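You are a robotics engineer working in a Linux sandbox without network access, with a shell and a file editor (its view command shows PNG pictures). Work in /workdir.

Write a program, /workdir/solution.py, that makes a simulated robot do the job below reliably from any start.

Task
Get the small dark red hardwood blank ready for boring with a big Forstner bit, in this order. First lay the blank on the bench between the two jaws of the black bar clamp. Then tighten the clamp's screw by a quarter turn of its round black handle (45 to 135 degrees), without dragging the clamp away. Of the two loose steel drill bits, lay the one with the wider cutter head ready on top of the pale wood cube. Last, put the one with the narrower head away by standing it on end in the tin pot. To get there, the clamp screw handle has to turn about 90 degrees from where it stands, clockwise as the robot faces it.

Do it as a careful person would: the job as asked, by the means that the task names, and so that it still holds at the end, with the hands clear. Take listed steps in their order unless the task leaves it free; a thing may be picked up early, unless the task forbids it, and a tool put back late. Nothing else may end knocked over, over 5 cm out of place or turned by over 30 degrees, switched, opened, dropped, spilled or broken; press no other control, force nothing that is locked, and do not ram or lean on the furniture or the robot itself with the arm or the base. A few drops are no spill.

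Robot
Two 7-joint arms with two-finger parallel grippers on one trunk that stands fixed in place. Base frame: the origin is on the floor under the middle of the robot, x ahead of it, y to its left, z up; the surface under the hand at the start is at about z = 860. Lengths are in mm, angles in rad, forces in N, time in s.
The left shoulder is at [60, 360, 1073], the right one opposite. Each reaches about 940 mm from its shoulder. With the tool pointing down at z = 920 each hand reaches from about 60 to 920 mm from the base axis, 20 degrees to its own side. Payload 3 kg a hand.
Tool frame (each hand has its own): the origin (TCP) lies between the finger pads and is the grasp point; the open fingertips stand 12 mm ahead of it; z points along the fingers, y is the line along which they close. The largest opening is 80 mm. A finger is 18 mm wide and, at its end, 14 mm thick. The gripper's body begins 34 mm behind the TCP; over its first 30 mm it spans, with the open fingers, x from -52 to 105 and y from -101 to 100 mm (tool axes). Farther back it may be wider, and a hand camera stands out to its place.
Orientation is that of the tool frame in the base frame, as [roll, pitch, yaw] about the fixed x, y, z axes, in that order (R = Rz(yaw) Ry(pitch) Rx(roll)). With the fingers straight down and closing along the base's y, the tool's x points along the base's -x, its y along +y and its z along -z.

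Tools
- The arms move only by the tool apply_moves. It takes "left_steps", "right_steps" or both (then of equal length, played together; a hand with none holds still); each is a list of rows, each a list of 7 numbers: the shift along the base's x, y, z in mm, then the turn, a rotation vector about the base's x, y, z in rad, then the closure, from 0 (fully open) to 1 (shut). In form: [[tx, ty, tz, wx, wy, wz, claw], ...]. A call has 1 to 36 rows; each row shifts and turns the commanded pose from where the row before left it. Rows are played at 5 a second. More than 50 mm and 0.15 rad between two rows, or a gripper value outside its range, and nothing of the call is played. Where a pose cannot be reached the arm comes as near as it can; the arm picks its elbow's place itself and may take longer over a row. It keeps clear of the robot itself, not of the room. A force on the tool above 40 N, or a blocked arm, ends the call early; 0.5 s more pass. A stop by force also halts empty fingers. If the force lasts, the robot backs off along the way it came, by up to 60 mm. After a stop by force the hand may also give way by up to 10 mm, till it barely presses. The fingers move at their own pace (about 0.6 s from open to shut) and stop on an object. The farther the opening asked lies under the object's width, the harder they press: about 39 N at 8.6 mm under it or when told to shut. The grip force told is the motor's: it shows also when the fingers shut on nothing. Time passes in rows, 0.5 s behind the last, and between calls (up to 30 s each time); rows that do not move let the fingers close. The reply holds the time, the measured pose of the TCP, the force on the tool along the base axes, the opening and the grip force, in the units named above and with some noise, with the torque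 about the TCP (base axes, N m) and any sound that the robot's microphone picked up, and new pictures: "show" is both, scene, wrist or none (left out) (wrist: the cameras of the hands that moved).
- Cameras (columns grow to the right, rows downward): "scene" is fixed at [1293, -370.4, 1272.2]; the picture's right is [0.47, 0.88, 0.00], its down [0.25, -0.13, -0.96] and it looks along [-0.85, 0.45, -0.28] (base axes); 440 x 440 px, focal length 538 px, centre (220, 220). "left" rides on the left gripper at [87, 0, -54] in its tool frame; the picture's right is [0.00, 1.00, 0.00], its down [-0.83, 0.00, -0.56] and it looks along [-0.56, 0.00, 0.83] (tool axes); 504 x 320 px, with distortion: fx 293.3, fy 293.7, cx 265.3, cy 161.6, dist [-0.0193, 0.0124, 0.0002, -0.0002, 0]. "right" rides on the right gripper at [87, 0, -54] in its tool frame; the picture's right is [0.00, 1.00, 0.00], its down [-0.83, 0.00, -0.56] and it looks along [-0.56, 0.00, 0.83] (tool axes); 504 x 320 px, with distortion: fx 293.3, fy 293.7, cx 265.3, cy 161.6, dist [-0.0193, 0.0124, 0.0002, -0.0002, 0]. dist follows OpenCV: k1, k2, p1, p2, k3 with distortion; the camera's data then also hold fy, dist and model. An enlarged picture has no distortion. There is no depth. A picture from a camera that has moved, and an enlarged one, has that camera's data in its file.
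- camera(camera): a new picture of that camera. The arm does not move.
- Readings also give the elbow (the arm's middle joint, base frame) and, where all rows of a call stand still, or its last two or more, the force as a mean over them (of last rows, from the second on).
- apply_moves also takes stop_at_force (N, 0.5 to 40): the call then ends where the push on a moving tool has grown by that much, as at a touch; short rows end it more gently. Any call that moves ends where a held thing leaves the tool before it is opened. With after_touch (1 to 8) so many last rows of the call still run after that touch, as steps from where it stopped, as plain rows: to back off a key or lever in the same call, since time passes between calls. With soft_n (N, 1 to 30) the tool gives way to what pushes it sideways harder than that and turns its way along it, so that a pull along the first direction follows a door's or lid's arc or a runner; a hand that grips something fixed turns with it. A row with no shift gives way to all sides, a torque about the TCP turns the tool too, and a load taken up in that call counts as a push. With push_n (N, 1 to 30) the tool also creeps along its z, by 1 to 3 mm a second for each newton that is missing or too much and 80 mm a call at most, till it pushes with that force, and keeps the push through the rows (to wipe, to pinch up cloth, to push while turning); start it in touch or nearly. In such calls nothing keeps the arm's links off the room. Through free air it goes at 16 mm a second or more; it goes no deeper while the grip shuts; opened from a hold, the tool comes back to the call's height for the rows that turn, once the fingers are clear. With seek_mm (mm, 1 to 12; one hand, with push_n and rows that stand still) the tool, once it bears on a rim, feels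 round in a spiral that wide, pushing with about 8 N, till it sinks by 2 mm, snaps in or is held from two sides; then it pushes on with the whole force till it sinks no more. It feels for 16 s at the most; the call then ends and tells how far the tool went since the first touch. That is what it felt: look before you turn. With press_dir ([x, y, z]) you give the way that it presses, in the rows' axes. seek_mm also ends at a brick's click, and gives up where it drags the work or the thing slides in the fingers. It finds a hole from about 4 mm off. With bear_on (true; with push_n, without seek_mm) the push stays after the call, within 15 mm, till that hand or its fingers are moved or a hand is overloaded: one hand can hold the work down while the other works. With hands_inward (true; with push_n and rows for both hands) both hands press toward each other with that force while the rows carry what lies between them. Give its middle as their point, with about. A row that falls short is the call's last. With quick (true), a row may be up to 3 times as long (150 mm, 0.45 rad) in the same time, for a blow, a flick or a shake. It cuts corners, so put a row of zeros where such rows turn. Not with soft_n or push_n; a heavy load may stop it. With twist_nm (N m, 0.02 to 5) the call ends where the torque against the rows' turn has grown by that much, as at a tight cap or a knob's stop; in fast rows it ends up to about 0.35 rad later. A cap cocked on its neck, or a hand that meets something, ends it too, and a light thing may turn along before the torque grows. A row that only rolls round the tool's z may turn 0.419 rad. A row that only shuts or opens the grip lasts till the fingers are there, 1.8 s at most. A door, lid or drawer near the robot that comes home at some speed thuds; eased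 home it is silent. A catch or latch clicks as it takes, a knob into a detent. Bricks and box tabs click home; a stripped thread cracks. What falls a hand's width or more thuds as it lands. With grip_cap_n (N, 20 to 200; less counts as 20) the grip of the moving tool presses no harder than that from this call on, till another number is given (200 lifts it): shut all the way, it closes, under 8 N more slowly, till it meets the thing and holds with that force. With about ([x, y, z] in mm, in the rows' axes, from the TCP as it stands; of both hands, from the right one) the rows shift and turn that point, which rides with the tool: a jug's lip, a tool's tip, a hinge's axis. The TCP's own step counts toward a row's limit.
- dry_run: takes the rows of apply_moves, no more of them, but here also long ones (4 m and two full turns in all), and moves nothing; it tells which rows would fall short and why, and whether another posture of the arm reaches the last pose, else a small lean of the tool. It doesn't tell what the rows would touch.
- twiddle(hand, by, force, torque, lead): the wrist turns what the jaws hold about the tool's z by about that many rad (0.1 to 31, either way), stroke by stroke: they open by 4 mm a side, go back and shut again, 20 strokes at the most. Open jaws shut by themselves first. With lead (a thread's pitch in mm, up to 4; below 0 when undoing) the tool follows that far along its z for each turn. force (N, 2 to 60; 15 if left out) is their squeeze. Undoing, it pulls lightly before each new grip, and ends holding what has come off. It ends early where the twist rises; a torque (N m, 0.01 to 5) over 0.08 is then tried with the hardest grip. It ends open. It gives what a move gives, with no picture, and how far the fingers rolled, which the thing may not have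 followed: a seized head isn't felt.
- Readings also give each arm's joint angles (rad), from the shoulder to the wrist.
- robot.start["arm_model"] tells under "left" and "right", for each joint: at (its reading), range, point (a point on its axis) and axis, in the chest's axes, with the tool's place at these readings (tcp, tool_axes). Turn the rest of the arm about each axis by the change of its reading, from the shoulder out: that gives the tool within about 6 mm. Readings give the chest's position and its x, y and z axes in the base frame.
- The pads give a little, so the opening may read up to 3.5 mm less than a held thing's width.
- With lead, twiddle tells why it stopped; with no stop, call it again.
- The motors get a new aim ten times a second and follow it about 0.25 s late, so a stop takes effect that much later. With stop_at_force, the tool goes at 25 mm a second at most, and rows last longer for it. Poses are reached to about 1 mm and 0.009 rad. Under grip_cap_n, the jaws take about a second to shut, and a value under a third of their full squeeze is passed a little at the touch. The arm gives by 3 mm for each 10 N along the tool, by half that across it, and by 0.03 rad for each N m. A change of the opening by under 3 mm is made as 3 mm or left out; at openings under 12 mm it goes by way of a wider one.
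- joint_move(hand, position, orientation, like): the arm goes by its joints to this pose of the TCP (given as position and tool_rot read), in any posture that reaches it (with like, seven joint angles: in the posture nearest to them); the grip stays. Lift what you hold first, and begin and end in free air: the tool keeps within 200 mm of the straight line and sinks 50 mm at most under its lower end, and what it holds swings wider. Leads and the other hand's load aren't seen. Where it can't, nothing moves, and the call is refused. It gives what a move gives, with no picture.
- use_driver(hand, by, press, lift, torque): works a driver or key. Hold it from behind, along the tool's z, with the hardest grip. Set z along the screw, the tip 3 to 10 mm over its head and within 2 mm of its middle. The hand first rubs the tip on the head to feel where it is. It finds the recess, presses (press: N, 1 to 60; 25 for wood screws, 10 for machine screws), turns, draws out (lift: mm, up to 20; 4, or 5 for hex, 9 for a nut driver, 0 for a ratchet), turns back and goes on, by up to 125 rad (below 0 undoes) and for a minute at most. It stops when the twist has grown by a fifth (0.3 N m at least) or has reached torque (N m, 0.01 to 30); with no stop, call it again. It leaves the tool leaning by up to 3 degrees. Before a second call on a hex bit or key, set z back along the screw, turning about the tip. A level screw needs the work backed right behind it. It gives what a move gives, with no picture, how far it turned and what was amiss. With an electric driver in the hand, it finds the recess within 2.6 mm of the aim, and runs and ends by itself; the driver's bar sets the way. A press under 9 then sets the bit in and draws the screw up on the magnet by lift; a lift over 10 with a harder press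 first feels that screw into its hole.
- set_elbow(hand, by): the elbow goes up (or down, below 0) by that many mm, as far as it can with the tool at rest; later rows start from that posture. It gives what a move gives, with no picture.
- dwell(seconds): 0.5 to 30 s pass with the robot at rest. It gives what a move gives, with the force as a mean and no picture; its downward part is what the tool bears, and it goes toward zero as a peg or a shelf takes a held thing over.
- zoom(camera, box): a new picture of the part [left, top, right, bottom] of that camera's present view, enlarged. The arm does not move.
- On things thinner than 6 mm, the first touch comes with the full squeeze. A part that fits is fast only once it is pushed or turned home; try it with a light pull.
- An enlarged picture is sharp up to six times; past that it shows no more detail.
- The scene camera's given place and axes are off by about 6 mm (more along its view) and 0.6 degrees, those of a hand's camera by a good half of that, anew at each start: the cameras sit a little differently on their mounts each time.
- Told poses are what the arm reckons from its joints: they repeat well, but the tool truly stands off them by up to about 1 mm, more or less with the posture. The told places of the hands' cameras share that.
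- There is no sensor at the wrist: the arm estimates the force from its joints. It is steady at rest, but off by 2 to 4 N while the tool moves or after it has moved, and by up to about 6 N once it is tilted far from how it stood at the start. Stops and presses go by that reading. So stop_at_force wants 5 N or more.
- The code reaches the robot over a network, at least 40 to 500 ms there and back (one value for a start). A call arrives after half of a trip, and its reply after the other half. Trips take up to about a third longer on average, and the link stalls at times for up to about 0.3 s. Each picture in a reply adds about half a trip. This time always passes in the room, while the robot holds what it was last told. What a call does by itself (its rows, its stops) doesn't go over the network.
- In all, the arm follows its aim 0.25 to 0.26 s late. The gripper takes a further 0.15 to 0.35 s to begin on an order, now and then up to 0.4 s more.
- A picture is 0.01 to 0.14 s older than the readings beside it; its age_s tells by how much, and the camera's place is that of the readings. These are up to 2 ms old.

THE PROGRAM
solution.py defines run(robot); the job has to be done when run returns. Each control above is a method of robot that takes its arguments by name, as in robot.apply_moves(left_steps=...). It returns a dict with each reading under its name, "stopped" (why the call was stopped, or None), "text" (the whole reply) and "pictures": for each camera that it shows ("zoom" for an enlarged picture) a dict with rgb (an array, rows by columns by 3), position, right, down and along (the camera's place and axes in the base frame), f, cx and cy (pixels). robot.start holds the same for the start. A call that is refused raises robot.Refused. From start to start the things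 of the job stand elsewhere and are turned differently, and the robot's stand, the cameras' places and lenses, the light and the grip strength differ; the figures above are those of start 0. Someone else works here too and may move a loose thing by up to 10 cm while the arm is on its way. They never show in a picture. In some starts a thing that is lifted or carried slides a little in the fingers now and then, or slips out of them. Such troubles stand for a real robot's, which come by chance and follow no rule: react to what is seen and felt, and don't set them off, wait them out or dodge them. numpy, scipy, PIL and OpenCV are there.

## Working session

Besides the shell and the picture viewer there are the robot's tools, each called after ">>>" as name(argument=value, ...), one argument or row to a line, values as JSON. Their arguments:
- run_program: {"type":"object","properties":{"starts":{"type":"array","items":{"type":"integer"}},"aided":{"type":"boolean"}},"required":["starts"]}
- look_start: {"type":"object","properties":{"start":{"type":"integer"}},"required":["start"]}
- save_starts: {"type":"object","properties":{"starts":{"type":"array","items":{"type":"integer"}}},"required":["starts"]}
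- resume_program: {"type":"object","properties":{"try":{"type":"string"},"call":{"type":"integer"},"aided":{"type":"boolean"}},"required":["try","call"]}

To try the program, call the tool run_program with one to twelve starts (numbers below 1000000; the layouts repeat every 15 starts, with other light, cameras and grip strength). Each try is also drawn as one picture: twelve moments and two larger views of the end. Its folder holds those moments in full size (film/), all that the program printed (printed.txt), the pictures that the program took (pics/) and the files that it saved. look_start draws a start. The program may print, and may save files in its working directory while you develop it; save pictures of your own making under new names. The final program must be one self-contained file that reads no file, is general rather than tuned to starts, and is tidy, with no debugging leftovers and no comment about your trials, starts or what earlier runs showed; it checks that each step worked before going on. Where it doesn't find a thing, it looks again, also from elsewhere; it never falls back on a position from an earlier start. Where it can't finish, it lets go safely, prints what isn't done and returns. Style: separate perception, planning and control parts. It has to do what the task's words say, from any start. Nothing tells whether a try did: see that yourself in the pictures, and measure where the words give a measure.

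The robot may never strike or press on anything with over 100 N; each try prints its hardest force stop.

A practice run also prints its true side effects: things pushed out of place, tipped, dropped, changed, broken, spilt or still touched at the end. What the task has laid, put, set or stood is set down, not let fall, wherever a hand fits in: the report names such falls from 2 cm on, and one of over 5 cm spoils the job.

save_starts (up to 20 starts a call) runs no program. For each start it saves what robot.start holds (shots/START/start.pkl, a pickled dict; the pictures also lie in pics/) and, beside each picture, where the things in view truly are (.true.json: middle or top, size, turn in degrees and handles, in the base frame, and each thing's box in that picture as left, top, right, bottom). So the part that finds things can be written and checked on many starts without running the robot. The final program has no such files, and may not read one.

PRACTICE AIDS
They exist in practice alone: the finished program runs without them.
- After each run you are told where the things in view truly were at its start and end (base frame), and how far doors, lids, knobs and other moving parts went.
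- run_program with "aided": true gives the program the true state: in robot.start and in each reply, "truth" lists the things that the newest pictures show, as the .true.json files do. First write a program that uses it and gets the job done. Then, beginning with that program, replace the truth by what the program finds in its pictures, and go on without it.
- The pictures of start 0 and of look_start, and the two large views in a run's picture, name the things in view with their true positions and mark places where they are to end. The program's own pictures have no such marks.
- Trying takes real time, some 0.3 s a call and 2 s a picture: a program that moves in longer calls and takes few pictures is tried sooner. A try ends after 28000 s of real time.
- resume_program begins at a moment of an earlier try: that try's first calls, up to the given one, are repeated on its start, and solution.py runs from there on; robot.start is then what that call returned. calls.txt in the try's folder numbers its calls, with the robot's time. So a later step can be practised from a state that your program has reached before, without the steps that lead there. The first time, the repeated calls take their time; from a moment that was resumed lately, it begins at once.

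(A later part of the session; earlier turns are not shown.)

```bash
cd /workdir && cat src/a_geometry.py src/b_perception.py
```

```text
"""Get the hardwood blank, the bar clamp and the two Forstner bits ready for boring.

The parts of this file: geometry (shapes of the hand and the things), perception (pictures
to poses), planning (poses to grasps and routes) and control (moving, checking, retrying).
Lengths are in mm and angles in rad; a pose is a 4 x 4 matrix in the base frame.
"""
import copy
import itertools
from collections import namedtuple
from functools import lru_cache, partial
from operator import itemgetter

import cv2
import numpy as np
from scipy.optimize import least_squares
from scipy.spatial import ConvexHull
from scipy.spatial.transform import Rotation

# ======================================================================================
# Geometry
# ======================================================================================

DEG = np.pi / 180
UP = np.array([0.0, 0.0, 1.0])
FINGERS_DOWN = np.diag([-1.0, 1.0, -1.0, 1.0])
inv = np.linalg.inv
norm = np.linalg.norm


def turn(vector):
    return Rotation.from_rotvec(vector).as_matrix()


def pose_of(position, rotation):
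    pose = np.eye(4)
    pose[:3, :3], pose[:3, 3] = rotation, position
    return pose


def frame(position=(0, 0, 0), yaw=0.0, pitch=0.0, roll=0.0):
    """A pose that is turned about z, then about its own x, then about its own y."""
    return pose_of(position, Rotation.from_euler("ZXY", [yaw, roll, pitch]).as_matrix())


def tool_frame(position=(0, 0, 0), yaw=0.0, pitch=0.0, roll=0.0):
    """A tool pose, fingers down. The camera looks toward `yaw`; `pitch` lifts the camera."""
    return frame(position, yaw, pitch, roll) @ FINGERS_DOWN


def shifted(pose, shift):
    return pose_of(pose[:3, 3] + shift, pose[:3, :3])


def place_points(pose, points):
    return np.asarray(points, float) @ pose[:3, :3].T + pose[:3, 3]


def yaw_of(pose):
    return np.arctan2(pose[1, 0], pose[0, 0])


def wrapped(angle, period=2 * np.pi):
    return (angle + period / 2) % period - period / 2


def step_between(start, end):
    """The shift and the rotation vector that lead from one pose to another."""
    return end[:3, 3] - start[:3, 3], Rotation.from_matrix(end[:3, :3] @ start[:3, :3].T).as_rotvec()


def distance(first, second):
    """How far apart two poses are across the bench."""
    return norm((first - second)[:2, 3])


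def strides(start, end, length, angle):
    """Equal steps (shift, rotation vector) from one pose to another, none over `length` or `angle`."""
    shift, rotation = step_between(start, end)
    count = int(np.ceil(max(norm(shift) / length, norm(rotation) / angle) - 0.01))
    return [np.r_[shift, rotation] / count for _ in range(count)]


# A solid is convex and given by its corners; a shape is a list of solids.

def taper(z0, section0, z1, section1):
    """The solid between two rectangles (x0, x1, y0, y1) at two heights."""
    return np.array([(x, y, z) for z, s in ((z0, section0), (z1, section1))
                     for x in s[:2] for y in s[2:]], float)


def box(x0, x1, y0, y1, z0, z1):
    return taper(z0, (x0, x1, y0, y1), z1, (x0, x1, y0, y1))


def prism(outline, z0, z1):
    return np.array([(x, y, z) for z in (z0, z1) for x, y in outline], float)


def circle(radius, count):
    angles = np.arange(count) * 2 * np.pi / count
    return radius * np.column_stack([np.cos(angles), np.sin(angles)])


def rod(x0, x1, radius0, radius1, height=0.0):
    """A cylinder or cone along x."""
    return np.array([(x, y, z + height) for x, radius in ((x0, radius0), (x1, radius1))
                     for y, z in circle(radius, 16)])


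BLANK, CLAMP, CUBE, POT, PRESS = "blank", "clamp", "cube", "pot", "drill press"
WIDE_BIT, NARROW_BIT = "wide bit", "narrow bit"

BENCH = 860.0
BLANK_SIZE = (56.0, 22.0, 21.0)
CUBE_SIDE, CUBE_HEIGHT = 76.5, 65.5
POT_RADIUS, POT_HEIGHT = 36.0, 100.0
SCREW_HEIGHT, HANDLE_RADIUS = 14.0, 13.2
HANDLE_GRIP_X, HANDLE_PLAIN_X, HANDLE_STUDS_X = -184.0, (-185, -168), (-164, -131)

# A bit's frame lies in the middle of its axis, with x from the head to the shank's end.
Bit = namedtuple("Bit", "radius front back")
BITS = {WIDE_BIT: Bit(17.5, -43.5, -29.5), NARROW_BIT: Bit(10.0, -43.5, -34.5)}
SHANK_RADIUS, SHANK_END, NECK_LENGTH = 5.0, 45.5, 8.0


def bit_shape(bit):
    neck_end = bit.back + NECK_LENGTH
    return [rod(bit.front, bit.back, bit.radius, bit.radius),
            rod(bit.back, neck_end, 7.5, SHANK_RADIUS),
            rod(neck_end, SHANK_END, SHANK_RADIUS, SHANK_RADIUS)]


# The clamp's frame lies on the bench midway between the jaws, with x along the screw.
CLAMP_BLACK = [rod(-203, -124, HANDLE_RADIUS, 12.2, SCREW_HEIGHT),      # handle
               rod(-94, -71, 10, 10, SCREW_HEIGHT),                     # nut
               prism([(-92, 5), (-73, 5), (-72, 44), (-98, 44)], 5, 25),  # sliding jaw
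               box(-103, -69, 44, 88, 2, 30),
               box(-186, 15, 56, 75, 13, 19),                           # bar
               box(56, 88, 43, 88, 2, 30),                              # fixed jaw
               prism([(57, -18), (67, -18), (86, 43), (57, 43)], 3, 25)]
CLAMP_BRIGHT = [rod(-124, -58, 4.5, 4.5, SCREW_HEIGHT),                 # screw
                rod(-58, -51, 11, 11, SCREW_HEIGHT),                    # pad
                box(-115, -110, 30, 78, 4, 28),                         # release tab
                box(15, 56, 56, 75, 13, 19),                            # label
                box(50, 68, -24, 13, 0, 27)]                            # cap of the fixed jaw

# The drill press's frame lies on the bench under the front of its foot, with x into the machine.
PRESS_PARTS = [box(0, 330, -102, 102, 0, 35),                           # foot
               box(0, 205, -131, 131, 115, 162),                        # table
               box(85, 400, -60, 60, 0, 400),                           # chuck and column
               box(30, 450, -130, 90, 360, 700)]                        # head and feed lever

# The other frames lie in the middle of the underside.
SHAPES = {
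    BLANK: [box(-BLANK_SIZE[0] / 2, BLANK_SIZE[0] / 2, -BLANK_SIZE[1] / 2, BLANK_SIZE[1] / 2,
                0, BLANK_SIZE[2])],
    CLAMP: CLAMP_BLACK + CLAMP_BRIGHT,
    CUBE: [box(-CUBE_SIDE / 2, CUBE_SIDE / 2, -CUBE_SIDE / 2, CUBE_SIDE / 2, 0, CUBE_HEIGHT)],
    POT: [prism(circle(POT_RADIUS, 24), 0, POT_HEIGHT)],
    PRESS: PRESS_PARTS,
    WIDE_BIT: bit_shape(BITS[WIDE_BIT]),
    NARROW_BIT: bit_shape(BITS[NARROW_BIT]),
}


def resting(kind, x, y, yaw, level=BENCH):
    """The pose of a thing that rests on a surface at the height `level`."""
    if kind not in BITS:
        return frame((x, y, level), yaw)
    bit = BITS[kind]
    slope = (bit.radius - SHANK_RADIUS) / (SHANK_END - bit.back)
    return frame((x, y, level + SHANK_RADIUS + slope * SHANK_END), yaw, pitch=np.arctan(slope))


def solids_of(kind, pose):
    return [place_points(pose, solid) for solid in SHAPES[kind]]


FULL_OPENING = 80.0
FINGERTIP = 12.0
CAMERA_IN_TOOL = pose_of((87, 0, -54), np.column_stack(
    [(0, 1, 0), (-np.cos(34.25 * DEG), 0, -np.sin(34.25 * DEG)), (-np.sin(34.25 * DEG), 0, np.cos(34.25 * DEG))]))
HAND_BODY = [taper(-34, (-18, 18, -98, 98), -46, (-22, 22, -102, 102)),
             taper(-46, (-22, 22, -102, 102), -112, (-31, 31, -98, 98)),
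             box(-175, -112, -75, 75, -75, 75)[:, ::-1],                # wrist
             box(-53, -29, -17, 17, -85, -43),
             taper(-47, (86, 97, -22, 22), -70, (73, 111, -22, 22)),    # camera and its bracket
             taper(-70, (70, 111, -22, 22), -100, (25, 85, -22, 22))]


def finger_shape(opening):
    y = opening / 2
    finger = [box(-9, 9, y, y + 14, -6, FINGERTIP),
              taper(-6, (-9, 9, y + 7, y + 16), -24, (-11, 11, y + 15, y + 25)),
              box(-11, 11, y + 10, y + 25, -34, -23)]
    return finger + [solid * (1, -1, 1) for solid in finger]


# ======================================================================================
# Perception
# ======================================================================================

def blur(image, sigma):
    return cv2.GaussianBlur(image, (0, 0), sigma)


def square(side):
    return np.ones((2 * round((side - 1) / 2) + 1,) * 2, np.uint8)


def thin(image, width):
    """What is left of an image's bright parts without those that are wider than `width`."""
    return cv2.morphologyEx(image, cv2.MORPH_TOPHAT, square(width))


def bridged(image, width):
    """The image with its dark gaps of up to this width filled."""
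    return cv2.morphologyEx(image, cv2.MORPH_CLOSE, square(width))


def ramp(values, low, high):
    """0 at `low`, 1 at `high` and beyond."""
    return np.clip((values - low) / (high - low), 0, 1)


def weighted_blur(image, weight, sigma, fallback=0.0):
    """The local mean of an image over the pixels that have weight."""
    total = blur(weight, sigma) + 0.02
    if image.ndim == 3:
        weight, total = weight[..., None], total[..., None]
    return (blur(image * weight, sigma) + 0.02 * fallback) / total


def tones_of(rgb):
    """How much lighter, redder and bluer than the bench around it each pixel is.

    These are differences of logarithms, so exposure and colour cast drop out.
    """
    red, green, blue = cv2.split(np.log(blur(rgb.astype(np.float32), 0.6) + 10))
    tones = np.dstack([(red + green + blue) / 3, red - green, blue - green])
    bright = tones[..., 0] >= np.percentile(tones[..., 0], 40)
    warmth = red - blue
    bench = usual = np.median(tones[bright & (warmth >= np.percentile(warmth[bright], 25))], axis=0)
    for _ in range(3):
        likeness = np.exp(-(((tones - bench) / np.float32([0.3, 0.06, 0.08])) ** 2).sum(axis=2))
        bench = weighted_blur(tones, likeness, 25, usual)
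    return tones - bench


def painted(outlines, shape):
    """An image that is 1 inside the convex hulls of these sets of pixels."""
    image = np.zeros(shape, np.uint8)
    for outline in outlines:
        corners = np.round(np.clip(outline, -2e4, 2e4) * 16).astype(np.int32)
        cv2.fillConvexPoly(image, cv2.convexHull(corners), 255, cv2.LINE_8, 4)
    return image.astype(np.float32) / 255


class Patch:
    """A square piece of a level plane, laid out as an image: columns along x, rows along y."""

    def __init__(self, centre, reach, pixel):
        self.centre, self.pixel = np.asarray(centre, float), pixel
        self.half = int(np.ceil(reach / pixel))
        self.shape = (2 * self.half + 1,) * 2

    def points(self, pixels=None):
        if pixels is None:
            pixels = np.dstack(np.indices(self.shape)[::-1])
        offsets = (np.asarray(pixels, float) - self.half) * self.pixel
        return self.centre + offsets @ np.eye(2, 3)

    def pixels(self, points):
        return (points - self.centre)[..., :2] / self.pixel + self.half


class View:
    """A picture of a hand's camera; `hand` holds the solids of the hand and its load."""

    def __init__(self, picture, mount, hand):
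        axes = np.column_stack([picture[name] for name in ("right", "down", "along")])
        self.told = pose_of(picture["position"], axes)
        self.camera = self.told @ mount
        self.focal = np.array([picture["f"], picture.get("fy", picture["f"])])
        self.centre = np.array([picture["cx"], picture["cy"]]) - 0.5
        self.distortion = picture.get("dist", (0, 0))[:2]
        self.tones = tones_of(picture["rgb"])
        self.clear = self.outside(hand, 8)

    def outside(self, solids, margin):
        """An image that is 1 at more than `margin` pixels from these solids."""
        ahead = [solid for solid in solids if place_points(inv(self.camera), solid)[:, 2].min() > 0]
        covered = painted([self.project(solid) for solid in ahead], self.tones.shape[:2])
        return 1 - cv2.dilate(covered, square(2 * margin + 1))

    def without(self, solids):
        """This view with the places of these solids blanked out."""
        view = copy.copy(self)
        view.clear = self.clear * self.outside(solids, 3)
        return view

    def project(self, points):
        local = place_points(inv(self.camera), points)
        slope = local[..., :2] / np.maximum(local[..., 2:], 1e-3)
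        spread = np.minimum((slope ** 2).sum(axis=-1, keepdims=True), 1.5)
        k1, k2 = self.distortion
        return slope * (1 + k1 * spread + k2 * spread ** 2) * self.focal + self.centre

    def sample(self, points):
        """The tones at an image of points, and whether the picture shows each of them."""
        pixels = np.clip(self.project(points), -99, 9999).astype(np.float32)
        return (cv2.remap(self.tones, pixels, None, cv2.INTER_LINEAR, borderMode=cv2.BORDER_REPLICATE),
                cv2.remap(self.clear, pixels, None, cv2.INTER_NEAREST))

    def cast(self, points, height):
        """Where the lines of sight through these points meet the level plane at `height`."""
        eye = self.camera[:3, 3]
        rays = points - eye
        return eye + rays * (height - eye[2]) / np.minimum(rays[..., 2:], -1)


# Finding a camera's true mount

WORK_AREA = Patch((720, 120, BENCH), 460, 1.5)
CLUTTER_AREA = Patch(WORK_AREA.centre + 6 * UP, 460, 2.0)


def bench_marks(view):
    """The fine pattern of the bench (grain, stains, flat things) as seen from above."""
    tones, shown = view.sample(WORK_AREA.points())
    flat = cv2.erode(shown * (tones[..., 0] > -0.45), square(5))
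    grey = tones[..., 0] - tones[..., 1]
    detail = blur(grey, 0.7) - weighted_blur(grey, flat, 4)
    return np.tanh(detail / 0.04) * flat, flat


def matching_spots(first, second, half=14, reach=11):
    """Pairs of bench points at which two views show the same piece of the pattern."""
    (marks0, flat0), (marks1, flat1) = first, second
    both = cv2.blur(flat0 * flat1, (2 * half + 1,) * 2)
    wide = half + reach
    for row, column in itertools.product(range(wide, len(both) - wide, half), repeat=2):
        if both[row, column] < 0.75:
            continue
        scores = cv2.matchTemplate(marks1[row - wide:row + wide + 1, column - wide:column + wide + 1],
                                   marks0[row - half:row + half + 1, column - half:column + half + 1],
                                   cv2.TM_CCOEFF_NORMED)
        score, (down, across) = summit(scores)
        if score > 0.5 and max(abs(down - reach), abs(across - reach)) < reach - 1:
            yield WORK_AREA.points([(column, row), (column + across - reach, row + down - reach)])


def summit(scores):
    """The highest score and its index, refined between the samples."""
    index = np.array(np.unravel_index(np.argmax(scores), scores.shape))
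    top, refined = scores[tuple(index)], index.astype(float)
    for axis, step in enumerate(np.eye(scores.ndim, dtype=int)):
        if 0 < index[axis] < scores.shape[axis] - 1:
            before, after = scores[tuple(index - step)], scores[tuple(index + step)]
            refined[axis] += (after - before) / (2 * (2 * top - before - after) + 1e-9)
    return float(top), refined


def fitted_mount(views):
    """How a camera truly sits against its told pose, such that its views of the bench agree."""
    marks = [bench_marks(view) for view in views]
    sightings = []
    for i, j in itertools.combinations(range(len(views)), 2):
        spots = np.array(list(matching_spots(marks[i], marks[j]))).reshape(-1, 2, 3)
        sightings.append([(views[k].told, place_points(inv(views[k].camera), spots[:, side]))
                          for side, k in enumerate((i, j))])

    def mount_of(values):
        return pose_of(3.0 * values[:3], turn(0.35 * DEG * values[3:]))

    def on_bench(camera, rays):
        rays = rays @ camera[:3, :3].T
        return camera[:2, 3] + rays[:, :2] * (BENCH - camera[2, 3]) / rays[:, 2:]

    def misfits(values):
        mount = mount_of(values)
        gaps = [np.subtract(*[on_bench(told @ mount, rays) for told, rays in pair]) for pair in sightings]
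        return np.concatenate([0.5 * values, *[gap.ravel() for gap in gaps]])

    values = np.zeros(6)
    for scale in (3.0, 0.7):
        values = least_squares(misfits, values, loss="cauchy", f_scale=scale).x
    return mount_of(values)


# Finding the things. Each of these cues rates an image of tones from 0 to 1.

def grey(tones, pixel):
    return ramp(tones[..., 2], 0.05, 0.3) * ramp(tones[..., 1], -0.4, -0.25)


def black(tones, pixel):
    return ramp(-tones[..., 0], 0.2, 0.6) * ramp(tones[..., 2], 0.03, 0.2)


def tin(tones, pixel):
    """The inside of the pot: grey, or too dark to show a colour."""
    return np.maximum(ramp(tones[..., 2], 0.03, 0.15), ramp(-tones[..., 0], 0.6, 1.0))


def dark_red(tones, pixel):
    """Red rather than orange, even where gloss washes it out toward grey."""
    return ramp(tones[..., 1] + tones[..., 2] / 2, 0.06, 0.18) * ramp(tones[..., 2], -0.2, -0.05)


def end_grain(tones, pixel):
    """Pale wood with growth rings: thin lines that are redder and darker than what is between."""
    light, red, blue = cv2.split(tones)
    pale = ramp(light, -0.6, -0.35) * ramp(-blue, -0.15, -0.08) * ramp(blue, -0.3, -0.15)
    redder, darker = (thin(blur(image, 0.6 / pixel), 5 / pixel)
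                      for image in (red - blue / 2 - light / 4, 0.7 * (red / 3 - light)))
    lines = blur(np.minimum(redder, darker).clip(max=0.1) * pale, 1.5 / pixel)
    return ramp(bridged(lines, 9 / pixel), 0.011, 0.024)


def pine(tones, pixel):
    """End grain, or the orange of the faces along the grain."""
    orange = ramp(tones[..., 1] - tones[..., 2], 0.12, 0.3) * ramp(-tones[..., 2], 0.03, 0.12)
    return np.maximum(end_grain(tones, pixel), orange)


def steel_head(tones, pixel):
    """Polished steel is grey where it mirrors the room and dark where it mirrors the bench."""
    steel = np.maximum(grey(tones, pixel), ramp(-tones[..., 0], 0.25, 0.75))
    dark_on_pale = ramp(-tones[..., 0], 0.1, 0.6)
    return np.maximum(thin(steel, 40 / pixel), thin(dark_on_pale, 40 / pixel) * grey(tones, pixel))


def steel_shank(tones, pixel):
    """A thin grey streak on wood, or a thin dark one on something grey."""
    greyness = grey(tones, pixel)
    streak = np.maximum(thin(greyness, 14 / pixel), ramp(thin(-tones[..., 0], 14 / pixel), 0.15, 0.5) * greyness)
    return bridged(streak, 4 / pixel)


def unlike_bench(tones, pixel):
    return ramp(norm(tones / np.float32([1.0, 0.3, 0.5]), axis=-1), 0.35, 1.2)


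def top_of(kind):
    return [solid[solid[:, 2] > 0] for solid in SHAPES[kind]]


def bit_layers(bit):
    return [(steel_head, [rod(bit.front, bit.back, bit.radius, bit.radius)], 0.5),
            (steel_shank, [rod(bit.front + 6, SHANK_END, 3.5, 3.5)], 0.5)]


# A thing is sought in a level plane at `height`, as layers of (cue, solids, weight). It looks
# the same after a turn by `period`, and `least` is the likeness from which it counts as found.
Looks = namedtuple("Looks", "height period pixel least layers")
LOOKS = {
    BLANK: Looks(12, np.pi, 2.0, 0.55, [(dark_red, SHAPES[BLANK], 1)]),
    CLAMP: Looks(16, 2 * np.pi, 3.0, 0.45, [(black, CLAMP_BLACK, 0.4), (grey, CLAMP_BLACK + CLAMP_BRIGHT[2:], 0.6)]),
    CUBE: Looks(CUBE_HEIGHT, np.pi / 2, 1.25, 0.47, [(end_grain, top_of(CUBE), 0.5), (pine, SHAPES[CUBE], 0.5)]),
    POT: Looks(POT_HEIGHT, 0, 2.0, 0.55, [(tin, top_of(POT), 0.6), (black, top_of(POT), 0.4)]),
    WIDE_BIT: Looks(12, 2 * np.pi, 1.5, 0.38, bit_layers(BITS[WIDE_BIT])),
    NARROW_BIT: Looks(8, 2 * np.pi, 1.5, 0.38, bit_layers(BITS[NARROW_BIT])),
}
LEAST_SHARE = 0.35      # of a thing has to be in view
SURE = 0.17             # above the least likeness, a find counts wherever it is


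def fused_cues(views, patch, cues):
    """Each cue's mean over the views on this patch, smoothly filled in where none shows it."""
    points = patch.points()
    samples = [view.sample(points) for view in views]
    count = sum(shown for _, shown in samples)
    seen = np.minimum(count, 1)
    maps = {}
    for cue in cues:
        mean = sum(cue(tones, patch.pixel) * shown for tones, shown in samples) / np.maximum(count, 1)
        maps[cue] = np.where(seen > 0, mean, weighted_blur(mean, seen, 5 / patch.pixel))
    return maps, seen


def silhouette(solids, pose, patch, view=None):
    """The solids as a view shows them on the patch, or else as seen from straight above."""
    outlines = [place_points(pose, solid) for solid in solids]
    if view is not None:
        outlines = [view.cast(outline, patch.centre[2]) for outline in outlines]
    finer = 3
    image = painted([patch.pixels(outline) * finer + 1 for outline in outlines], np.multiply(patch.shape, finer))
    return cv2.resize(image, patch.shape, interpolation=cv2.INTER_AREA)


def radius_of(kind):
    return max(norm(solid[:, :2], axis=1).max() for _, solids, _ in LOOKS[kind].layers for solid in solids)


def match(views, kind, centre, reach, yaws, pixel, perspective):
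    """Scores of the thing resting within `reach` of `centre`, by yaw, row and column.

    A score is the contrast of the cues across the thing's outline: 1 at best, 0 on plain bench.
    """
    looks, radius = LOOKS[kind], radius_of(kind)
    band = max(radius / 12, 5) if not perspective else 4
    stencil = Patch(centre + UP * looks.height, radius + 4 * band + 10 * perspective, pixel)
    places = Patch(centre, reach, pixel)
    area = Patch(stencil.centre, (stencil.half + places.half - 0.01) * pixel, pixel)
    maps, _ = fused_cues(views, area, {cue for cue, _, _ in looks.layers})
    scores = np.zeros((len(yaws), *places.shape), np.float32)
    for score, yaw in zip(scores, yaws):
        pose = resting(kind, *centre[:2], yaw, centre[2])
        for cue, solids, weight in looks.layers:
            shape = np.mean([silhouette(solids, pose, stencil, view) for view in (views if perspective else [None])],
                            axis=0)
            edges = shape - blur(shape, band / pixel)
            score += cv2.matchTemplate(maps[cue], edges, cv2.TM_CCORR) * (weight / (edges * shape).sum())
    return scores, places


def refined(views, kind, pose, level=BENCH):
    """The pose that fits the views best in the neighbourhood of `pose`."""
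    pixel, reach = LOOKS[kind].pixel / 2, 10.0
    step = 2.5 * pixel / radius_of(kind)
    turns = np.arange(-3, 4) * step if LOOKS[kind].period else np.zeros(1)
    for _ in range(3):
        centre = np.array([*pose[:2, 3], level])
        scores, places = match(views, kind, centre, reach, yaw_of(pose) + turns, pixel, True)
        index, row, column = summit(scores)[1]
        spot, change = places.points((column, row)), turns[0] + index * step
        pose = resting(kind, *spot[:2], yaw_of(pose) + change, level)
        if norm(spot - centre) < reach / 2 and abs(change) < 2 * step:
            break
    return pose


def candidates(views, kind, centre, reach, count=3):
    """The few best (score, pose) pairs for a thing that rests within `reach` of `centre`."""
    looks = LOOKS[kind]
    steps = max(1, int(looks.period * radius_of(kind) / (3 * max(looks.pixel, 1.5))))
    yaws = np.arange(steps) * looks.period / steps
    scores, places = match(views, kind, centre, reach, yaws, looks.pixel, False)
    best, spots = scores.max(axis=0), places.points()
    for _ in range(count):
        row, column = np.unravel_index(np.argmax(best), best.shape)
        x, y, level = spots[row, column]
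        yield best[row, column], resting(kind, x, y, yaws[np.argmax(scores[:, row, column])], level)
        best[norm(spots - spots[row, column], axis=2) < 30] = 0


def likeness(views, kind, pose, level=BENCH):
    """How well the cues agree with the thing at this pose, and the share of it that is in view."""
    looks = LOOKS[kind]
    patch = Patch((*pose[:2, 3], level + looks.height), radius_of(kind) + 25, looks.pixel / 2)
    maps, seen = fused_cues(views, patch, {cue for cue, _, _ in looks.layers})
    agreement, share = 1.0, 1.0
    for cue, solids, weight in looks.layers:
        shape = blur(np.mean([silhouette(solids, pose, patch, view) for view in views], axis=0), 1 / patch.pixel)
        share = min(share, (shape * seen).sum() / (shape.sum() + 1e-6))
        near = (cv2.distanceTransform(np.uint8(shape < 0.5), cv2.DIST_L2, 3) * patch.pixel < 10) & (seen > 0)
        if near.sum() < 20:
            return 0.0, 0.0
        (expected, shared), (_, observed) = np.cov(shape[near], maps[cue][near])
        agreement *= (max(shared, 0) / np.sqrt(expected * max(observed, 0.15 * expected) + 1e-9)) ** weight
    return agreement, share


def head_breadth(views, kind, pose, level=BENCH):
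    """How much steel there is beside a bit's head, in the part that only the wide head fills."""
    patch = Patch((*pose[:2, 3], level + LOOKS[kind].height), 80, 0.75)
    maps, seen = fused_cues(views, patch, [steel_head])
    wide = BITS[WIDE_BIT]
    outer, inner = (np.mean([silhouette([solid], pose, patch, view) for view in views], axis=0) for solid in
                    (rod(wide.front + 2, wide.back - 2, 16.5, 16.5), rod(wide.front - 9, wide.back + 9, 12, 12)))
    wings = np.maximum(outer - inner, 0) * seen
    return (wings * maps[steel_head]).sum() / (wings.sum() + 1e-6)


def rated(views, kind, guess, level):
    """The best pose near a guess, and by how much it passes the least likeness."""
    pose = refined(views, kind, guess, level)
    agreement, share = likeness(views, kind, pose, level)
    other_bit = kind in BITS and (head_breadth(views, kind, pose, level) > 0.13) != (kind == WIDE_BIT)
    return (-1.0 if other_bit or share < LEAST_SHARE else agreement - LOOKS[kind].least), pose


def find(views, kind, centre, reach, expected=None):
    """The pose of a thing that rests within `reach` of the point `centre`, or None.

    It takes less evidence to find a thing at its `expected` pose than anywhere else.
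    """
    fits = []
    if expected is not None:
        margin, pose = rated(views, kind, expected, centre[2])
        if margin > SURE:
            return pose
        if margin > 0 and distance(pose, expected) < 12:
            fits.append((margin + SURE, pose))
    found = list(candidates(views, kind, centre, reach))
    elsewhere = [rated(views, kind, pose, centre[2]) for score, pose in found if score > found[0][0] / 2]
    fits += [fit for fit in elsewhere if fit[0] > SURE]
    return max(fits, key=lambda fit: fit[0])[1] if fits else None


def find_press(view):
    """The drill press by its foot: a black rectangle of the right width that faces the camera."""
    width = np.ptp(PRESS_PARTS[0][:, 1])
    patch = Patch(WORK_AREA.centre + 12 * UP, 560, 2.0)
    maps, seen = fused_cues([view], patch, [black])
    blobs = cv2.morphologyEx(bridged(np.uint8(maps[black] * seen > 0.4), 7), cv2.MORPH_OPEN, square(55))
    best, least = None, 30.0
    for contour in cv2.findContours(blobs, cv2.RETR_EXTERNAL, cv2.CHAIN_APPROX_SIMPLE)[0]:
        rectangle = cv2.minAreaRect(contour)
        corners = patch.points(cv2.boxPoints(rectangle))
        middles = (corners + np.roll(corners, 1, axis=0)) / 2
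        front = np.argmin(middles @ view.camera[:3, 2])
        misfit = abs(norm(corners[front] - corners[front - 1]) - width)
        if misfit < least and cv2.contourArea(contour) > 0.75 * np.prod(rectangle[1]):
            inward = middles[front - 2] - middles[front]
            best, least = resting(PRESS, *middles[front, :2], np.arctan2(inward[1], inward[0])), misfit
    return best


def clutter_in(views):
    """How unlike the bare bench each place of the work area looks, and whether it is in view."""
    maps, seen = fused_cues(views, CLUTTER_AREA, [unlike_bench])
    return maps[unlike_bench], seen


def stud_angle(view, clamp):
    """The turn of the clamp's handle by its four rows of studs, and how clearly they show."""
    angles = np.arange(-58, 59, 2) * DEG

    def lightness(first, last):
        points = [[(x, -HANDLE_RADIUS * np.sin(a), SCREW_HEIGHT + HANDLE_RADIUS * np.cos(a)) for a in angles]
                  for x in np.arange(first, last)]
        return view.sample(place_points(clamp, points))[0][..., 0].mean(axis=0)

    profile = lightness(*HANDLE_STUDS_X) - lightness(*HANDLE_PLAIN_X)
    turns = np.arange(90) * DEG
    combs = np.exp(-(wrapped(angles - turns[:, None], np.pi / 2) / (14 * DEG)) ** 2)
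    fits = np.array([np.corrcoef(comb, profile)[0, 1] for comb in combs])
    return turns[np.argmax(fits)], fits.max()


def rim_offset(view, pot):
    """How far the pot's rim, a thin bright line, is from where it should be; infinite if none shows."""
    lines = blur(ramp(thin(view.tones[..., 0], 9), 0.05, 0.3), 0.8) * view.clear
    shifts = np.array(list(itertools.product(range(-24, 25, 2), range(-24, 25, 2), np.arange(-3, 3.1, 0.5))))
    rim = place_points(pot, circle(POT_RADIUS - 0.7, 48) @ np.eye(2, 3) + UP * POT_HEIGHT)
    pixels = np.clip(view.project(rim + shifts[:, None]), -99, 9999).astype(np.float32)
    scores = cv2.remap(lines, pixels, None, cv2.INTER_LINEAR).mean(axis=1)
    return norm(shifts[np.argmax(scores)]) if scores.max() > 0.22 else np.inf


def detail_in_pot(view, pot):
    """The area of fine light and dark detail in the pot's mouth; the bare inside has none."""
    patch = Patch(pot[:3, 3] + UP * POT_HEIGHT, POT_RADIUS + 5, 0.5)
    tones, shown = view.sample(patch.points())
    inside = norm(patch.points() - patch.centre, axis=2) < POT_RADIUS - 4
    light = blur(tones[..., 0], 1)
    detail = np.minimum(*[blur(thin(sign * light, 12), 3) for sign in (1, -1)])
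    return (ramp(detail, 0.05, 0.15) * inside * shown).sum() * patch.pixel ** 2
```

```bash
cd /workdir && cat src/c_planning.py
```

```text
# ======================================================================================
# Planning
# ======================================================================================

SIDE = {"left": 1, "right": -1}
ARM_LENGTH = 719.0              # from the shoulder to the wrist, stretched
ROLL_MIDDLE, ROLL_RANGE = -0.785, 2.86      # of the last joint
REST_POSTURE = [0.0, -0.9, 0.0, 2.49, 0.0, 1.55, 0.0]
CRUISE = POT_HEIGHT + 14        # above this nothing loose stands on the bench
CLUTTER_HEIGHT = 17.0           # of pens and such; only the fingers go below it
LEAST_GAP, TIP_GAP = 3.0, 2.0   # kept from the things, and by the fingertips from the bench
LET_GO = 9.0                    # how much wider than a thing the fingers open to release it
STROKE = 11.5 * DEG             # the hand rolls by this much to either side on the handle
HANDLE_OPENING = 36.0
DROOP = 2 * DEG                 # a bit that is held by its head sags by about this much
BESIDE_LOAD = 65.0              # the camera looks this far past a load that would hide the view

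Grasp = namedtuple("Grasp", "pose width opening cost")      # pose: in the thing's frame
Load = namedtuple("Load", "kind hold width")                # hold: its pose in the tool's frame
Way = namedtuple("Way", "cost poses joints")                # joints: the posture at its end
Plan = namedtuple("Plan", "cost arm grasp place")
by_cost = itemgetter(0)


def workable(options):
    """Those of the (cost, ...) tuples that can be done, best first."""
    return sorted((option for option in options if np.isfinite(option[0])), key=by_cost)


def crowding(gap):
    return np.inf if gap < LEAST_GAP else max(0, 16 - gap) / 3


def surface_points(solids, spacing):
    """Points all over the faces of six-sided solids."""
    clouds = []
    for solid in solids:
        corners = solid.reshape(2, 2, 2, 3)
        lengths = [norm(np.diff(corners, axis=axis), axis=-1).max() for axis in range(3)]
        ramps = [np.linspace(0, 1, int(np.ceil(length / spacing)) + 1) for length in lengths]
        cloud = np.einsum("ai,bj,ck,ijkd->abcd", *[np.column_stack([1 - t, t]) for t in ramps], corners)
        on_face = np.ones(cloud.shape[:3], bool)
        on_face[1:-1, 1:-1, 1:-1] = False
        clouds.append(cloud[on_face])
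    return np.vstack(clouds)


@lru_cache(maxsize=None)
def finger_points(opening):
    return surface_points(finger_shape(opening), 5.0)


BODY_POINTS = surface_points(HAND_BODY, 12.0)
ROUGH_HAND = surface_points(HAND_BODY + finger_shape(FULL_OPENING), 45.0)
PARKED_HAND = [box(-75, 111, -102, 102, -300, FINGERTIP)]
FACES = {kind: [np.unique(ConvexHull(solid).equations.round(4), axis=0) for solid in shape]
         for kind, shape in SHAPES.items()}
HEIGHT = {kind: np.vstack(shape)[:, 2].max() for kind, shape in SHAPES.items()}


def lowest(pose, points):
    return (points @ pose[2, :3]).min() + pose[2, 3]


def box_gap(pose, boxes, points, radii=0.0):
    """How far balls around the points stay from boxes that are given in the frame `pose`."""
    local = place_points(inv(pose), points)
    return min((norm(local - np.clip(local, part.min(axis=0), part.max(axis=0)), axis=-1) - radii).min()
               for part in boxes)


def park_pose(sign):
    return tool_frame((340, 390 * sign, 1200))


def hover(tool, load=None):
    """This pose, raised until the hand and its load clear everything loose."""
    points = np.vstack([BODY_POINTS, finger_points(FULL_OPENING / 2), *(solids_of(*load[:2]) if load else ())])
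    return shifted(tool, UP * max(0, BENCH + CRUISE - lowest(tool, points)))


def pitch_of(tool):
    """A tool pose's pitch in degrees."""
    return np.degrees(np.arcsin(tool[2, 0]))


def aimed(tool, point, away, aside=0.0):
    """The tool turned as given and put where its camera has `point` that far ahead."""
    return shifted(tool, point - place_points(tool @ CAMERA_IN_TOOL, (aside, 0, away)))


class Arm:
    """An arm's kinematics, from the robot's description of itself, and its present state."""

    def __init__(self, side, start):
        model = start["arm_model"][side]
        chest = pose_of(start["chest position"], np.transpose(start["chest axes"]))
        self.side, self.sign = side, SIDE[side]
        self.described_at, self.limits = np.array(model["at"]), np.transpose(model["range"])
        self.axes = model["axis"] / norm(model["axis"], axis=1, keepdims=True) @ chest[:3, :3].T
        self.pivots = place_points(chest, model["point"])
        self.tool = chest @ pose_of(model["tcp"], np.transpose(model["tool_axes"]))
        self.shoulder, elbow, wrist = self.pivots[[0, 3, 4]]
        forearm = self.axes[4] * np.sign(self.axes[4] @ (elbow - wrist))
        balls = [(3, elbow + across * self.axes[3], 65) for across in (-55, 55)]
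        balls += [(4, wrist + along * forearm, 60) for along in range(0, 351, 50)]
        balls += [(4, wrist + along * forearm - 75 * self.sign * self.axes[5], 45) for along in range(0, 201, 50)]
        self.ball_links, self.ball_centres, self.ball_radii = map(np.array, zip(*balls))
        self.note(start)

    def note(self, reply):
        rotation = Rotation.from_euler("xyz", reply[f"{self.side}_tool_rot"]).as_matrix()
        self.pose = pose_of(reply[f"{self.side}_position"], rotation)
        self.joints = np.array(reply[f"{self.side}_joint angles"])

    def links(self, joints):
        """How each link has moved from the posture in which the arm is described."""
        rotations = turn(self.axes * (joints - self.described_at)[:, None])
        moves = [pose_of(pivot - rotation @ pivot, rotation) for rotation, pivot in zip(rotations, self.pivots)]
        return np.array(list(itertools.accumulate(moves, np.matmul)))

    def toward(self, joints, goal):
        """The nearest posture that brings the tool to a goal close by, and how far off it was."""
        links = self.links(joints)
        tool = links[-1] @ self.tool
        axes = np.einsum("nij,nj->ni", links[:, :3, :3], self.axes)
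        pivots = np.einsum("nij,nj->ni", links[:, :3, :3], self.pivots) + links[:, :3, 3]
        jacobian = np.hstack([np.cross(axes, tool[:3, 3] - pivots) / 1000, axes]).T
        shift, rotation = step_between(tool, goal)
        change = jacobian.T @ np.linalg.solve(jacobian @ jacobian.T + 4e-4 * np.eye(6), np.r_[shift / 1000, rotation])
        return np.clip(joints + change, *self.limits), norm(shift) + 200 * norm(rotation)

    def postures(self, joints, poses):
        """The postures in which the arm follows these tool poses, or None if it falls short."""
        track = [joints]
        for start, end in zip(poses, poses[1:]):
            for step in strides(start, end, 25, 0.08):
                start = pose_of(start[:3, 3] + step[:3], turn(step[3:]) @ start[:3, :3])
                track.append(self.toward(track[-1], start)[0])
            for _ in range(12):
                track[-1], miss = self.toward(track[-1], end)
                if miss < 5:
                    break
            else:
                return None
        return np.array(track)

    def bulk(self, joints):
        """The centres of the balls that enclose the elbow and the forearm, and the tool's pose."""
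        links = self.links(joints)
        centres = np.einsum("nij,nj->ni", links[self.ball_links, :3, :3], self.ball_centres)
        return centres + links[self.ball_links, :3, 3], links[-1] @ self.tool

    def swing_and_yaw(self, pose):
        """Split the tool's turn into its lean and a yaw, counted the way the last joint goes."""
        axis = np.cross(-UP, pose[:3, 2])
        swing = axis * np.arccos(np.clip(-pose[2, 2], -1, 1)) / max(norm(axis), 1e-9)
        yaw = yaw_of(turn(-swing) @ pose[:3, :3] @ FINGERS_DOWN[:3, :3])
        outward = pose[:3, 3] - self.shoulder
        middle = np.arctan2(outward[1], outward[0]) + self.sign * ROLL_MIDDLE
        roll = wrapped(yaw - middle)
        return swing, middle + roll, roll

    def strain(self, pose):
        """A quick cost for being near the arm's limits; infinite where the pose is out of reach."""
        flange = pose[:3, 3] - 207 * pose[:3, 2]
        inward = self.shoulder - flange
        inward -= pose[:3, 2] * (inward @ pose[:3, 2])
        spare_reach = ARM_LENGTH - norm(flange + 88 * inward / norm(inward) - self.shoulder)
        spare_roll = ROLL_RANGE - abs(self.swing_and_yaw(pose)[2])
        if spare_reach < -4 or spare_roll < 0:
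            return np.inf
        return max(0, 40 - spare_reach) / 20 + 4 * max(0, 0.5 - spare_roll) - spare_reach / 2000

    def route(self, start, end, load):
        """Poses that lead up from `start`, across above the things, and to `end`."""
        first, last = hover(start, load), hover(end, load)
        (swing0, yaw0, _), (swing1, yaw1, _) = self.swing_and_yaw(first), self.swing_and_yaw(last)
        count = 1 + int((abs(yaw1 - yaw0) + norm(swing1 - swing0)) / 0.4)
        across = [hover(pose_of(first[:3, 3] + t * (last - first)[:3, 3],
                                turn(swing0 + t * (swing1 - swing0))
                                @ tool_frame(yaw=yaw0 + t * (yaw1 - yaw0))[:3, :3]), load)
                  for t in np.arange(1, count) / count]
        return [first, *across, last, end]

    def lookouts(self):
        """Tool poses from which the camera sees the work area, each turned differently."""
        sights = [(0, 15, 560, 35 + 75 * self.sign, 440),
                  (-90 * self.sign, 12, 650, 35 + 35 * self.sign, 330),
                  (180 - 11 * self.sign, 34, 810, 55 + 95 * self.sign, 430)]
        return [aimed(tool_frame(yaw=yaw * DEG, pitch=pitch * DEG), np.array([x, y, BENCH]), away)
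                for yaw, pitch, x, y, away in sights]

    def viewpoints(self, point, away, yaw, pitches, load=None, aside=0.0):
        """(cost, tool pose) pairs for a look at `point`, best at this yaw and the first pitch."""
        options = []
        for swivel, (rank, pitch) in itertools.product(np.arange(-5, 7) * 30 * DEG, enumerate(pitches)):
            tool = hover(aimed(tool_frame(yaw=yaw + swivel, pitch=pitch * DEG), point, away, aside), load)
            options.append((self.strain(tool) + 2 * abs(swivel) + rank / 2, tool))
        return workable(options)


PRESS_LOOKOUTS = [tool_frame((x, 190, 1160), yaw * DEG, -10 * DEG) for x, yaw in ((630, 78), (760, 100), (520, 65))]


class Layout:
    """What is known of the bench: the poses of the things, the drill press and the clutter."""

    def __init__(self):
        self.things = {}            # where each thing that is not held was last seen or put
        self.unsure = set()         # those that have to be seen again before they are relied on
        self.press = None
        self.clutter = np.full(CLUTTER_AREA.shape, 0.3, np.float32)
        self.failed_grips = []

    def know(self, kind, pose):
        self.things[kind] = pose
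        self.unsure.discard(kind)

    def guess(self, kind, pose):
        self.things[kind] = pose
        self.unsure.add(kind)

    def known(self):
        return self.things.keys() - self.unsure

    def solids(self, skip=()):
        """The solids of all that is known, but for the kinds to skip."""
        loose = [solid for kind in self.known() - set(skip) for solid in solids_of(kind, self.things[kind])]
        return loose + ([] if self.press is None else solids_of(PRESS, self.press))

    def press_gap(self, points, radii=0.0):
        return np.inf if self.press is None else box_gap(self.press, PRESS_PARTS, points, radii)

    def gap(self, points, skip=(), radius=0.0):
        """How far balls around these points stay from the loose things that are not skipped."""
        least = 40.0
        for kind, pose in self.things.items():
            near = points[points[:, 2] - radius < pose[2, 3] + HEIGHT[kind] + 40]
            if kind not in skip and len(near):
                local = place_points(inv(pose), near)
                least = min(least, *[(local @ f[:, :3].T + f[:, 3]).max(axis=1).min() - radius for f in FACES[kind]])
        return least

    def hand_gap(self, tool, opening, skip=(), between=None):
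        """The room around the hand at this pose; `between` is the thing in its fingers."""
        fingers = place_points(tool, finger_points(opening))
        body = place_points(tool, BODY_POINTS)
        if fingers[:, 2].min() < BENCH + TIP_GAP - 0.01 or body[:, 2].min() < BENCH + CLUTTER_HEIGHT:
            return 0.0
        return min(self.gap(body, skip), self.gap(fingers, (*skip, between)), self.press_gap(body))

    def clutter_at(self, points):
        pixels = CLUTTER_AREA.pixels(points).reshape(1, -1, 2).astype(np.float32)
        return cv2.remap(self.clutter, pixels, None, cv2.INTER_LINEAR, borderValue=1.0).ravel()

    def pick_cost(self, kind, grasp):
        """A cost for tight room, for clutter under the fingertips and for trying the same again."""
        tool = self.things[kind] @ grasp.pose
        across = np.arange(grasp.width / 2 + 5, grasp.opening / 2 + 17, 2)
        tips = [(x, side * y, FINGERTIP) for x in range(-11, 12, 2) for y in across for side in (1, -1)]
        cluttered = np.sort(self.clutter_at(place_points(tool, tips)))[-30:].mean()
        repeats = sum(distance(tool, failed) < 8 and norm(step_between(tool, failed)[1]) < 0.6
                      for failed in self.failed_grips)
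        return crowding(self.hand_gap(tool, grasp.opening, between=kind)) + 5 * cluttered ** 2 + 4 * repeats

    def rated_way(self, arm, joints, poses):
        """The way through these poses, with a cost for how near the arm comes to things and limits."""
        track = arm.postures(joints, poses)
        if track is None:
            return Way(np.inf, poses[1:], joints)
        centres, tools = map(np.array, zip(*[arm.bulk(posture) for posture in track[::-2]]))
        hand = np.vstack([place_points(tool, ROUGH_HAND) for tool in tools])
        gap = min(self.press_gap(centres, arm.ball_radii) - 5, self.press_gap(hand) - 10,
                  self.gap(centres.reshape(-1, 3), radius=50), centres[..., 2].min() - BENCH - 90)
        to_other_hand = partial(box_gap, park_pose(-arm.sign), PARKED_HAND)
        beside = min(to_other_hand(centres, arm.ball_radii), to_other_hand(hand))
        spare = min((track - arm.limits[0]).min(), (arm.limits[1] - track).min())
        return Way(crowding(gap) + max(0, 30 - beside) / 5 + 20 * max(0, 0.15 - spare), poses[1:], track[-1])

    def way(self, arm, goal, load=None, after=None):
        """The way to a goal from where the arm is, or from the end of the way `after`."""
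        start, joints = (after.poses[-1], after.joints) if after else (arm.pose, arm.joints)
        direct = self.rated_way(arm, joints, [start, *arm.route(start, goal, load)])
        if direct.cost < 1:
            return direct
        middle = tool_frame((480, 130 * arm.sign, 1130))
        detour = self.rated_way(arm, joints, [start, *arm.route(start, middle, load), *arm.route(middle, goal, load)])
        return detour._replace(cost=detour.cost + 0.5) if detour.cost + 0.5 < direct.cost else direct

    def best_way(self, arm, goals, load=None, after=None):
        """The best way to one of these (cost, pose) goals, sorted by cost; None if there is none."""
        best = Way(np.inf, None, None)
        for cost, goal in goals[:12]:
            if cost < best.cost:
                way = self.way(arm, goal, load, after)
                best = min(best, way._replace(cost=way.cost + cost), key=by_cost)
        return best if best.poses else None


def blank_grasps():
    """Across the blank's width, or else end to end."""
    length, width, _ = BLANK_SIZE
    ways = [(yaw, along, width, opening, abs(along) / 10 + (44 - opening) / 12)
            for yaw in (0, np.pi) for along in (0, -12, 12) for opening in (44, 34)]
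    ways += [(yaw, 0, length, 74, 3.0) for yaw in (np.pi / 2, -np.pi / 2)]
    for (yaw, along, size, opening, cost), pitch in itertools.product(ways, (0, 15, -12, 30)):
        tool = tool_frame((along, 0, 0), yaw, pitch * DEG)
        tool = shifted(tool, UP * (5 - lowest(tool, finger_points(opening))))
        yield Grasp(tool, size, opening, cost + abs(pitch) / 20)


def bit_grasps(kind):
    """On the shank, best near the head where the weight is, or else on the head."""
    bit = BITS[kind]
    level = frame(pitch=np.arcsin(resting(kind, 0, 0, 0)[2, 0]))
    spots = [(bit.back + along, 2 * SHANK_RADIUS, 30, (along - 18) / 12) for along in (18, 28, 38)]
    spots.append(((bit.front + bit.back) / 2, 2 * bit.radius, 2 * bit.radius + 18, 2.0))
    for (along, width, opening, cost), yaw, pitch, roll, depth in itertools.product(
            spots, (0, np.pi), (0, 15, 30), (0, 12, -12, 24, -24), (3.5, 6, 8.5)):
        tool = level @ tool_frame((0, 0, 0), yaw, pitch * DEG, roll * DEG)
        yield Grasp(shifted(tool, (along, 0, 0) - depth * tool[:3, 2]), width, opening,
                    cost + pitch / 20 + abs(roll) / 15 + depth / 4)


def upending_grasps():
    """On the narrow bit's head, leaning so far back that the hand can stand the bit up."""
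    bit = BITS[NARROW_BIT]
    head = np.array([(bit.front + bit.back) / 2, 0, 0])
    for pitch, roll in itertools.product((34, 28, 40, 22), (0, 5, -5)):
        tool = tool_frame((0, 0, 0), np.pi, pitch * DEG, roll * DEG)
        for depth in np.arange(6, 10, 0.25):
            grasp = shifted(tool, head - tool[:3, :3] @ (0.5, 0, depth))
            if lowest(resting(NARROW_BIT, 0, 0, 0, 0) @ grasp, finger_points(36)) >= TIP_GAP:
                yield Grasp(grasp, 2 * bit.radius, 36, abs(pitch - 34) / 3 + abs(roll) / 4)
                break


def clamp_places(layout, load):
    """(cost, tool pose) pairs that lay the held blank between the jaws."""
    for quarter, aside in itertools.product(range(4), (0, -8)):
        yield (2.0 * (quarter % 2) + abs(aside) / 8,
               layout.things[CLAMP] @ frame((0, aside, 0), quarter * np.pi / 2) @ inv(load.hold))


def cube_places(layout, load):
    """The same for laying the held wide bit along a diagonal of the cube's top."""
    for quarter in range(4):
        yaw = (quarter + 0.5) * np.pi / 2
        bit = resting(WIDE_BIT, -2 * np.cos(yaw), -2 * np.sin(yaw), yaw, CUBE_HEIGHT)
        yield 0.0, layout.things[CUBE] @ bit @ inv(load.hold)


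def pot_places(layout, load):
    """The same with the held narrow bit upright and the fingertips in the pot's mouth."""
    for yaw in np.arange(0, 2 * np.pi, 7.5 * DEG):
        tool = frame(yaw=yaw, pitch=np.pi / 2 - DROOP) @ inv(load.hold)
        lean = np.arccos(-tool[2, 2])
        over_rim = 9 * np.sin(lean) - 11.5 * np.cos(lean) + 2
        yield 0.0, pose_of(layout.things[POT][:3, 3] + UP * (POT_HEIGHT + over_rim), tool[:3, :3])


def free_places(layout, load):
    """The same for laying the held thing on the emptiest parts of the bench."""
    spots = Patch((700, 60, BENCH), 200, 25.0).points().reshape(-1, 3)
    around = Patch((0, 0, 0), 65, 5.0).points().reshape(-1, 3)
    costs = [(20 * layout.clutter_at(spot + around).mean() + crowding(layout.gap(spot + around)), spot)
             for spot in spots]
    for (cost, spot), yaw in itertools.product(workable(costs)[:3], np.arange(8) * np.pi / 4):
        yield cost, resting(load.kind, *spot[:2], yaw) @ inv(load.hold)


def handy_places(arms, layout, load):
    """Free places for the narrow bit from which one of the arms can take it to the pot."""
    grasp = next(upending_grasps())
    upended = Load(NARROW_BIT, inv(grasp.pose), grasp.width)
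    able = [arm for arm in arms if place_options(layout, arm, ERRANDS[NARROW_BIT], upended)]
    for cost, place in free_places(layout, load):
        tool = place @ load.hold @ grasp.pose
        room = crowding(layout.hand_gap(tool, grasp.opening, (NARROW_BIT,)))
        yield cost + 2 * (room + min((arm.strain(tool) for arm in able), default=np.inf)), place


# To carry a thing to one of `places(layout, load)`, which are on or in the target.
Errand = namedtuple("Errand", "kind target grasps places")
ERRANDS = {BLANK: Errand(BLANK, CLAMP, list(blank_grasps()), clamp_places),
           WIDE_BIT: Errand(WIDE_BIT, CUBE, list(bit_grasps(WIDE_BIT)), cube_places),
           NARROW_BIT: Errand(NARROW_BIT, POT, list(upending_grasps()), pot_places)}


def place_options(layout, arm, errand, load):
    """The (cost, tool pose) pairs at which this arm can put its load, best first."""
    skip = (errand.kind, POT) if errand.target == POT else (errand.kind,)
    options = workable((cost + arm.strain(place) + arm.strain(hover(place)) / 2, place)
                       for cost, place in errand.places(layout, load))
    return workable((cost + crowding(layout.hand_gap(place, load.width + LET_GO, skip)), place)
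                    for cost, place in options)


def best_plan(layout, arms, errand):
    """The arm, the grasp and the place that suit an errand best, or None."""
    pose = layout.things[errand.kind]
    grasps = workable((grasp.cost + layout.pick_cost(errand.kind, grasp), grasp) for grasp in errand.grasps)
    best = Plan(np.inf, None, None, None)
    for arm in arms:
        for cost, grasp in workable((cost + arm.strain(pose @ grasp.pose), grasp) for cost, grasp in grasps)[:8]:
            load = Load(errand.kind, inv(grasp.pose), grasp.width)
            places = place_options(layout, arm, errand, load) if cost < best.cost else []
            if not places or cost + places[0][0] >= best.cost:
                continue
            pick = layout.way(arm, pose @ grasp.pose)
            carry = np.isfinite(pick.cost) and layout.best_way(arm, places[::1 + len(places) // 12], load, pick)
            if carry and cost + pick.cost + carry.cost < best.cost:
                best = Plan(cost + pick.cost + carry.cost, arm, grasp, carry.poses[-1])
    return best if best.arm else None


def sight_of(target, pose, place):
    """The point, distance, yaw, pitches and offset for a look at a target on the way to `place`."""
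    top = pose[:3, 3] + UP * HEIGHT[target]
    if target == POT:
        return top, 220, np.arctan2(place[1, 2], place[0, 2]), (10, -5, -15, -25), BESIDE_LOAD
    point, away = (top, 200) if target == CUBE else (pose[:3, 3], 230)
    return point, away, yaw_of(place @ FINGERS_DOWN), (pitch_of(place), 15)


def handle_pose(clamp, grip, roll):
    """The tool astride the clamp's handle, turned as `grip` and rolled about the screw's axis."""
    tool = clamp @ frame((HANDLE_GRIP_X, 0, SCREW_HEIGHT), roll=roll) @ grip
    return shifted(tool, -8 * tool[:3, 2])


def handle_grips(layout, arms):
    """(cost, arm, grip) for working the handle, best first."""
    options = []
    for arm, yaw, pitch in itertools.product(arms, (0, np.pi), (0, 12 * DEG)):
        grip = tool_frame(yaw=yaw, pitch=pitch)
        ends = [handle_pose(layout.things[CLAMP], grip, roll) for roll in (-STROKE, STROKE)]
        cost = yaw / 3 + 5 * pitch + sum(
            arm.strain(tool) + crowding(layout.hand_gap(tool, HANDLE_OPENING, between=CLAMP)) for tool in ends)
        if np.isfinite(cost):
            options.append((cost + layout.way(arm, ends[0]).cost, arm, grip))
    return workable(options)


def has_arrived(layout, errand):
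    """Whether the thing is known to be where the errand takes it."""
    if not {errand.kind, errand.target} <= layout.known():
        return False
    x, y, z = place_points(inv(layout.things[errand.target]), layout.things[errand.kind][:3, 3])
    if errand.target == CLAMP:
        return abs(x) < 28 and -22 < y < 45
    return max(abs(x), abs(y)) < 30 and z > HEIGHT[errand.target] / 2
```

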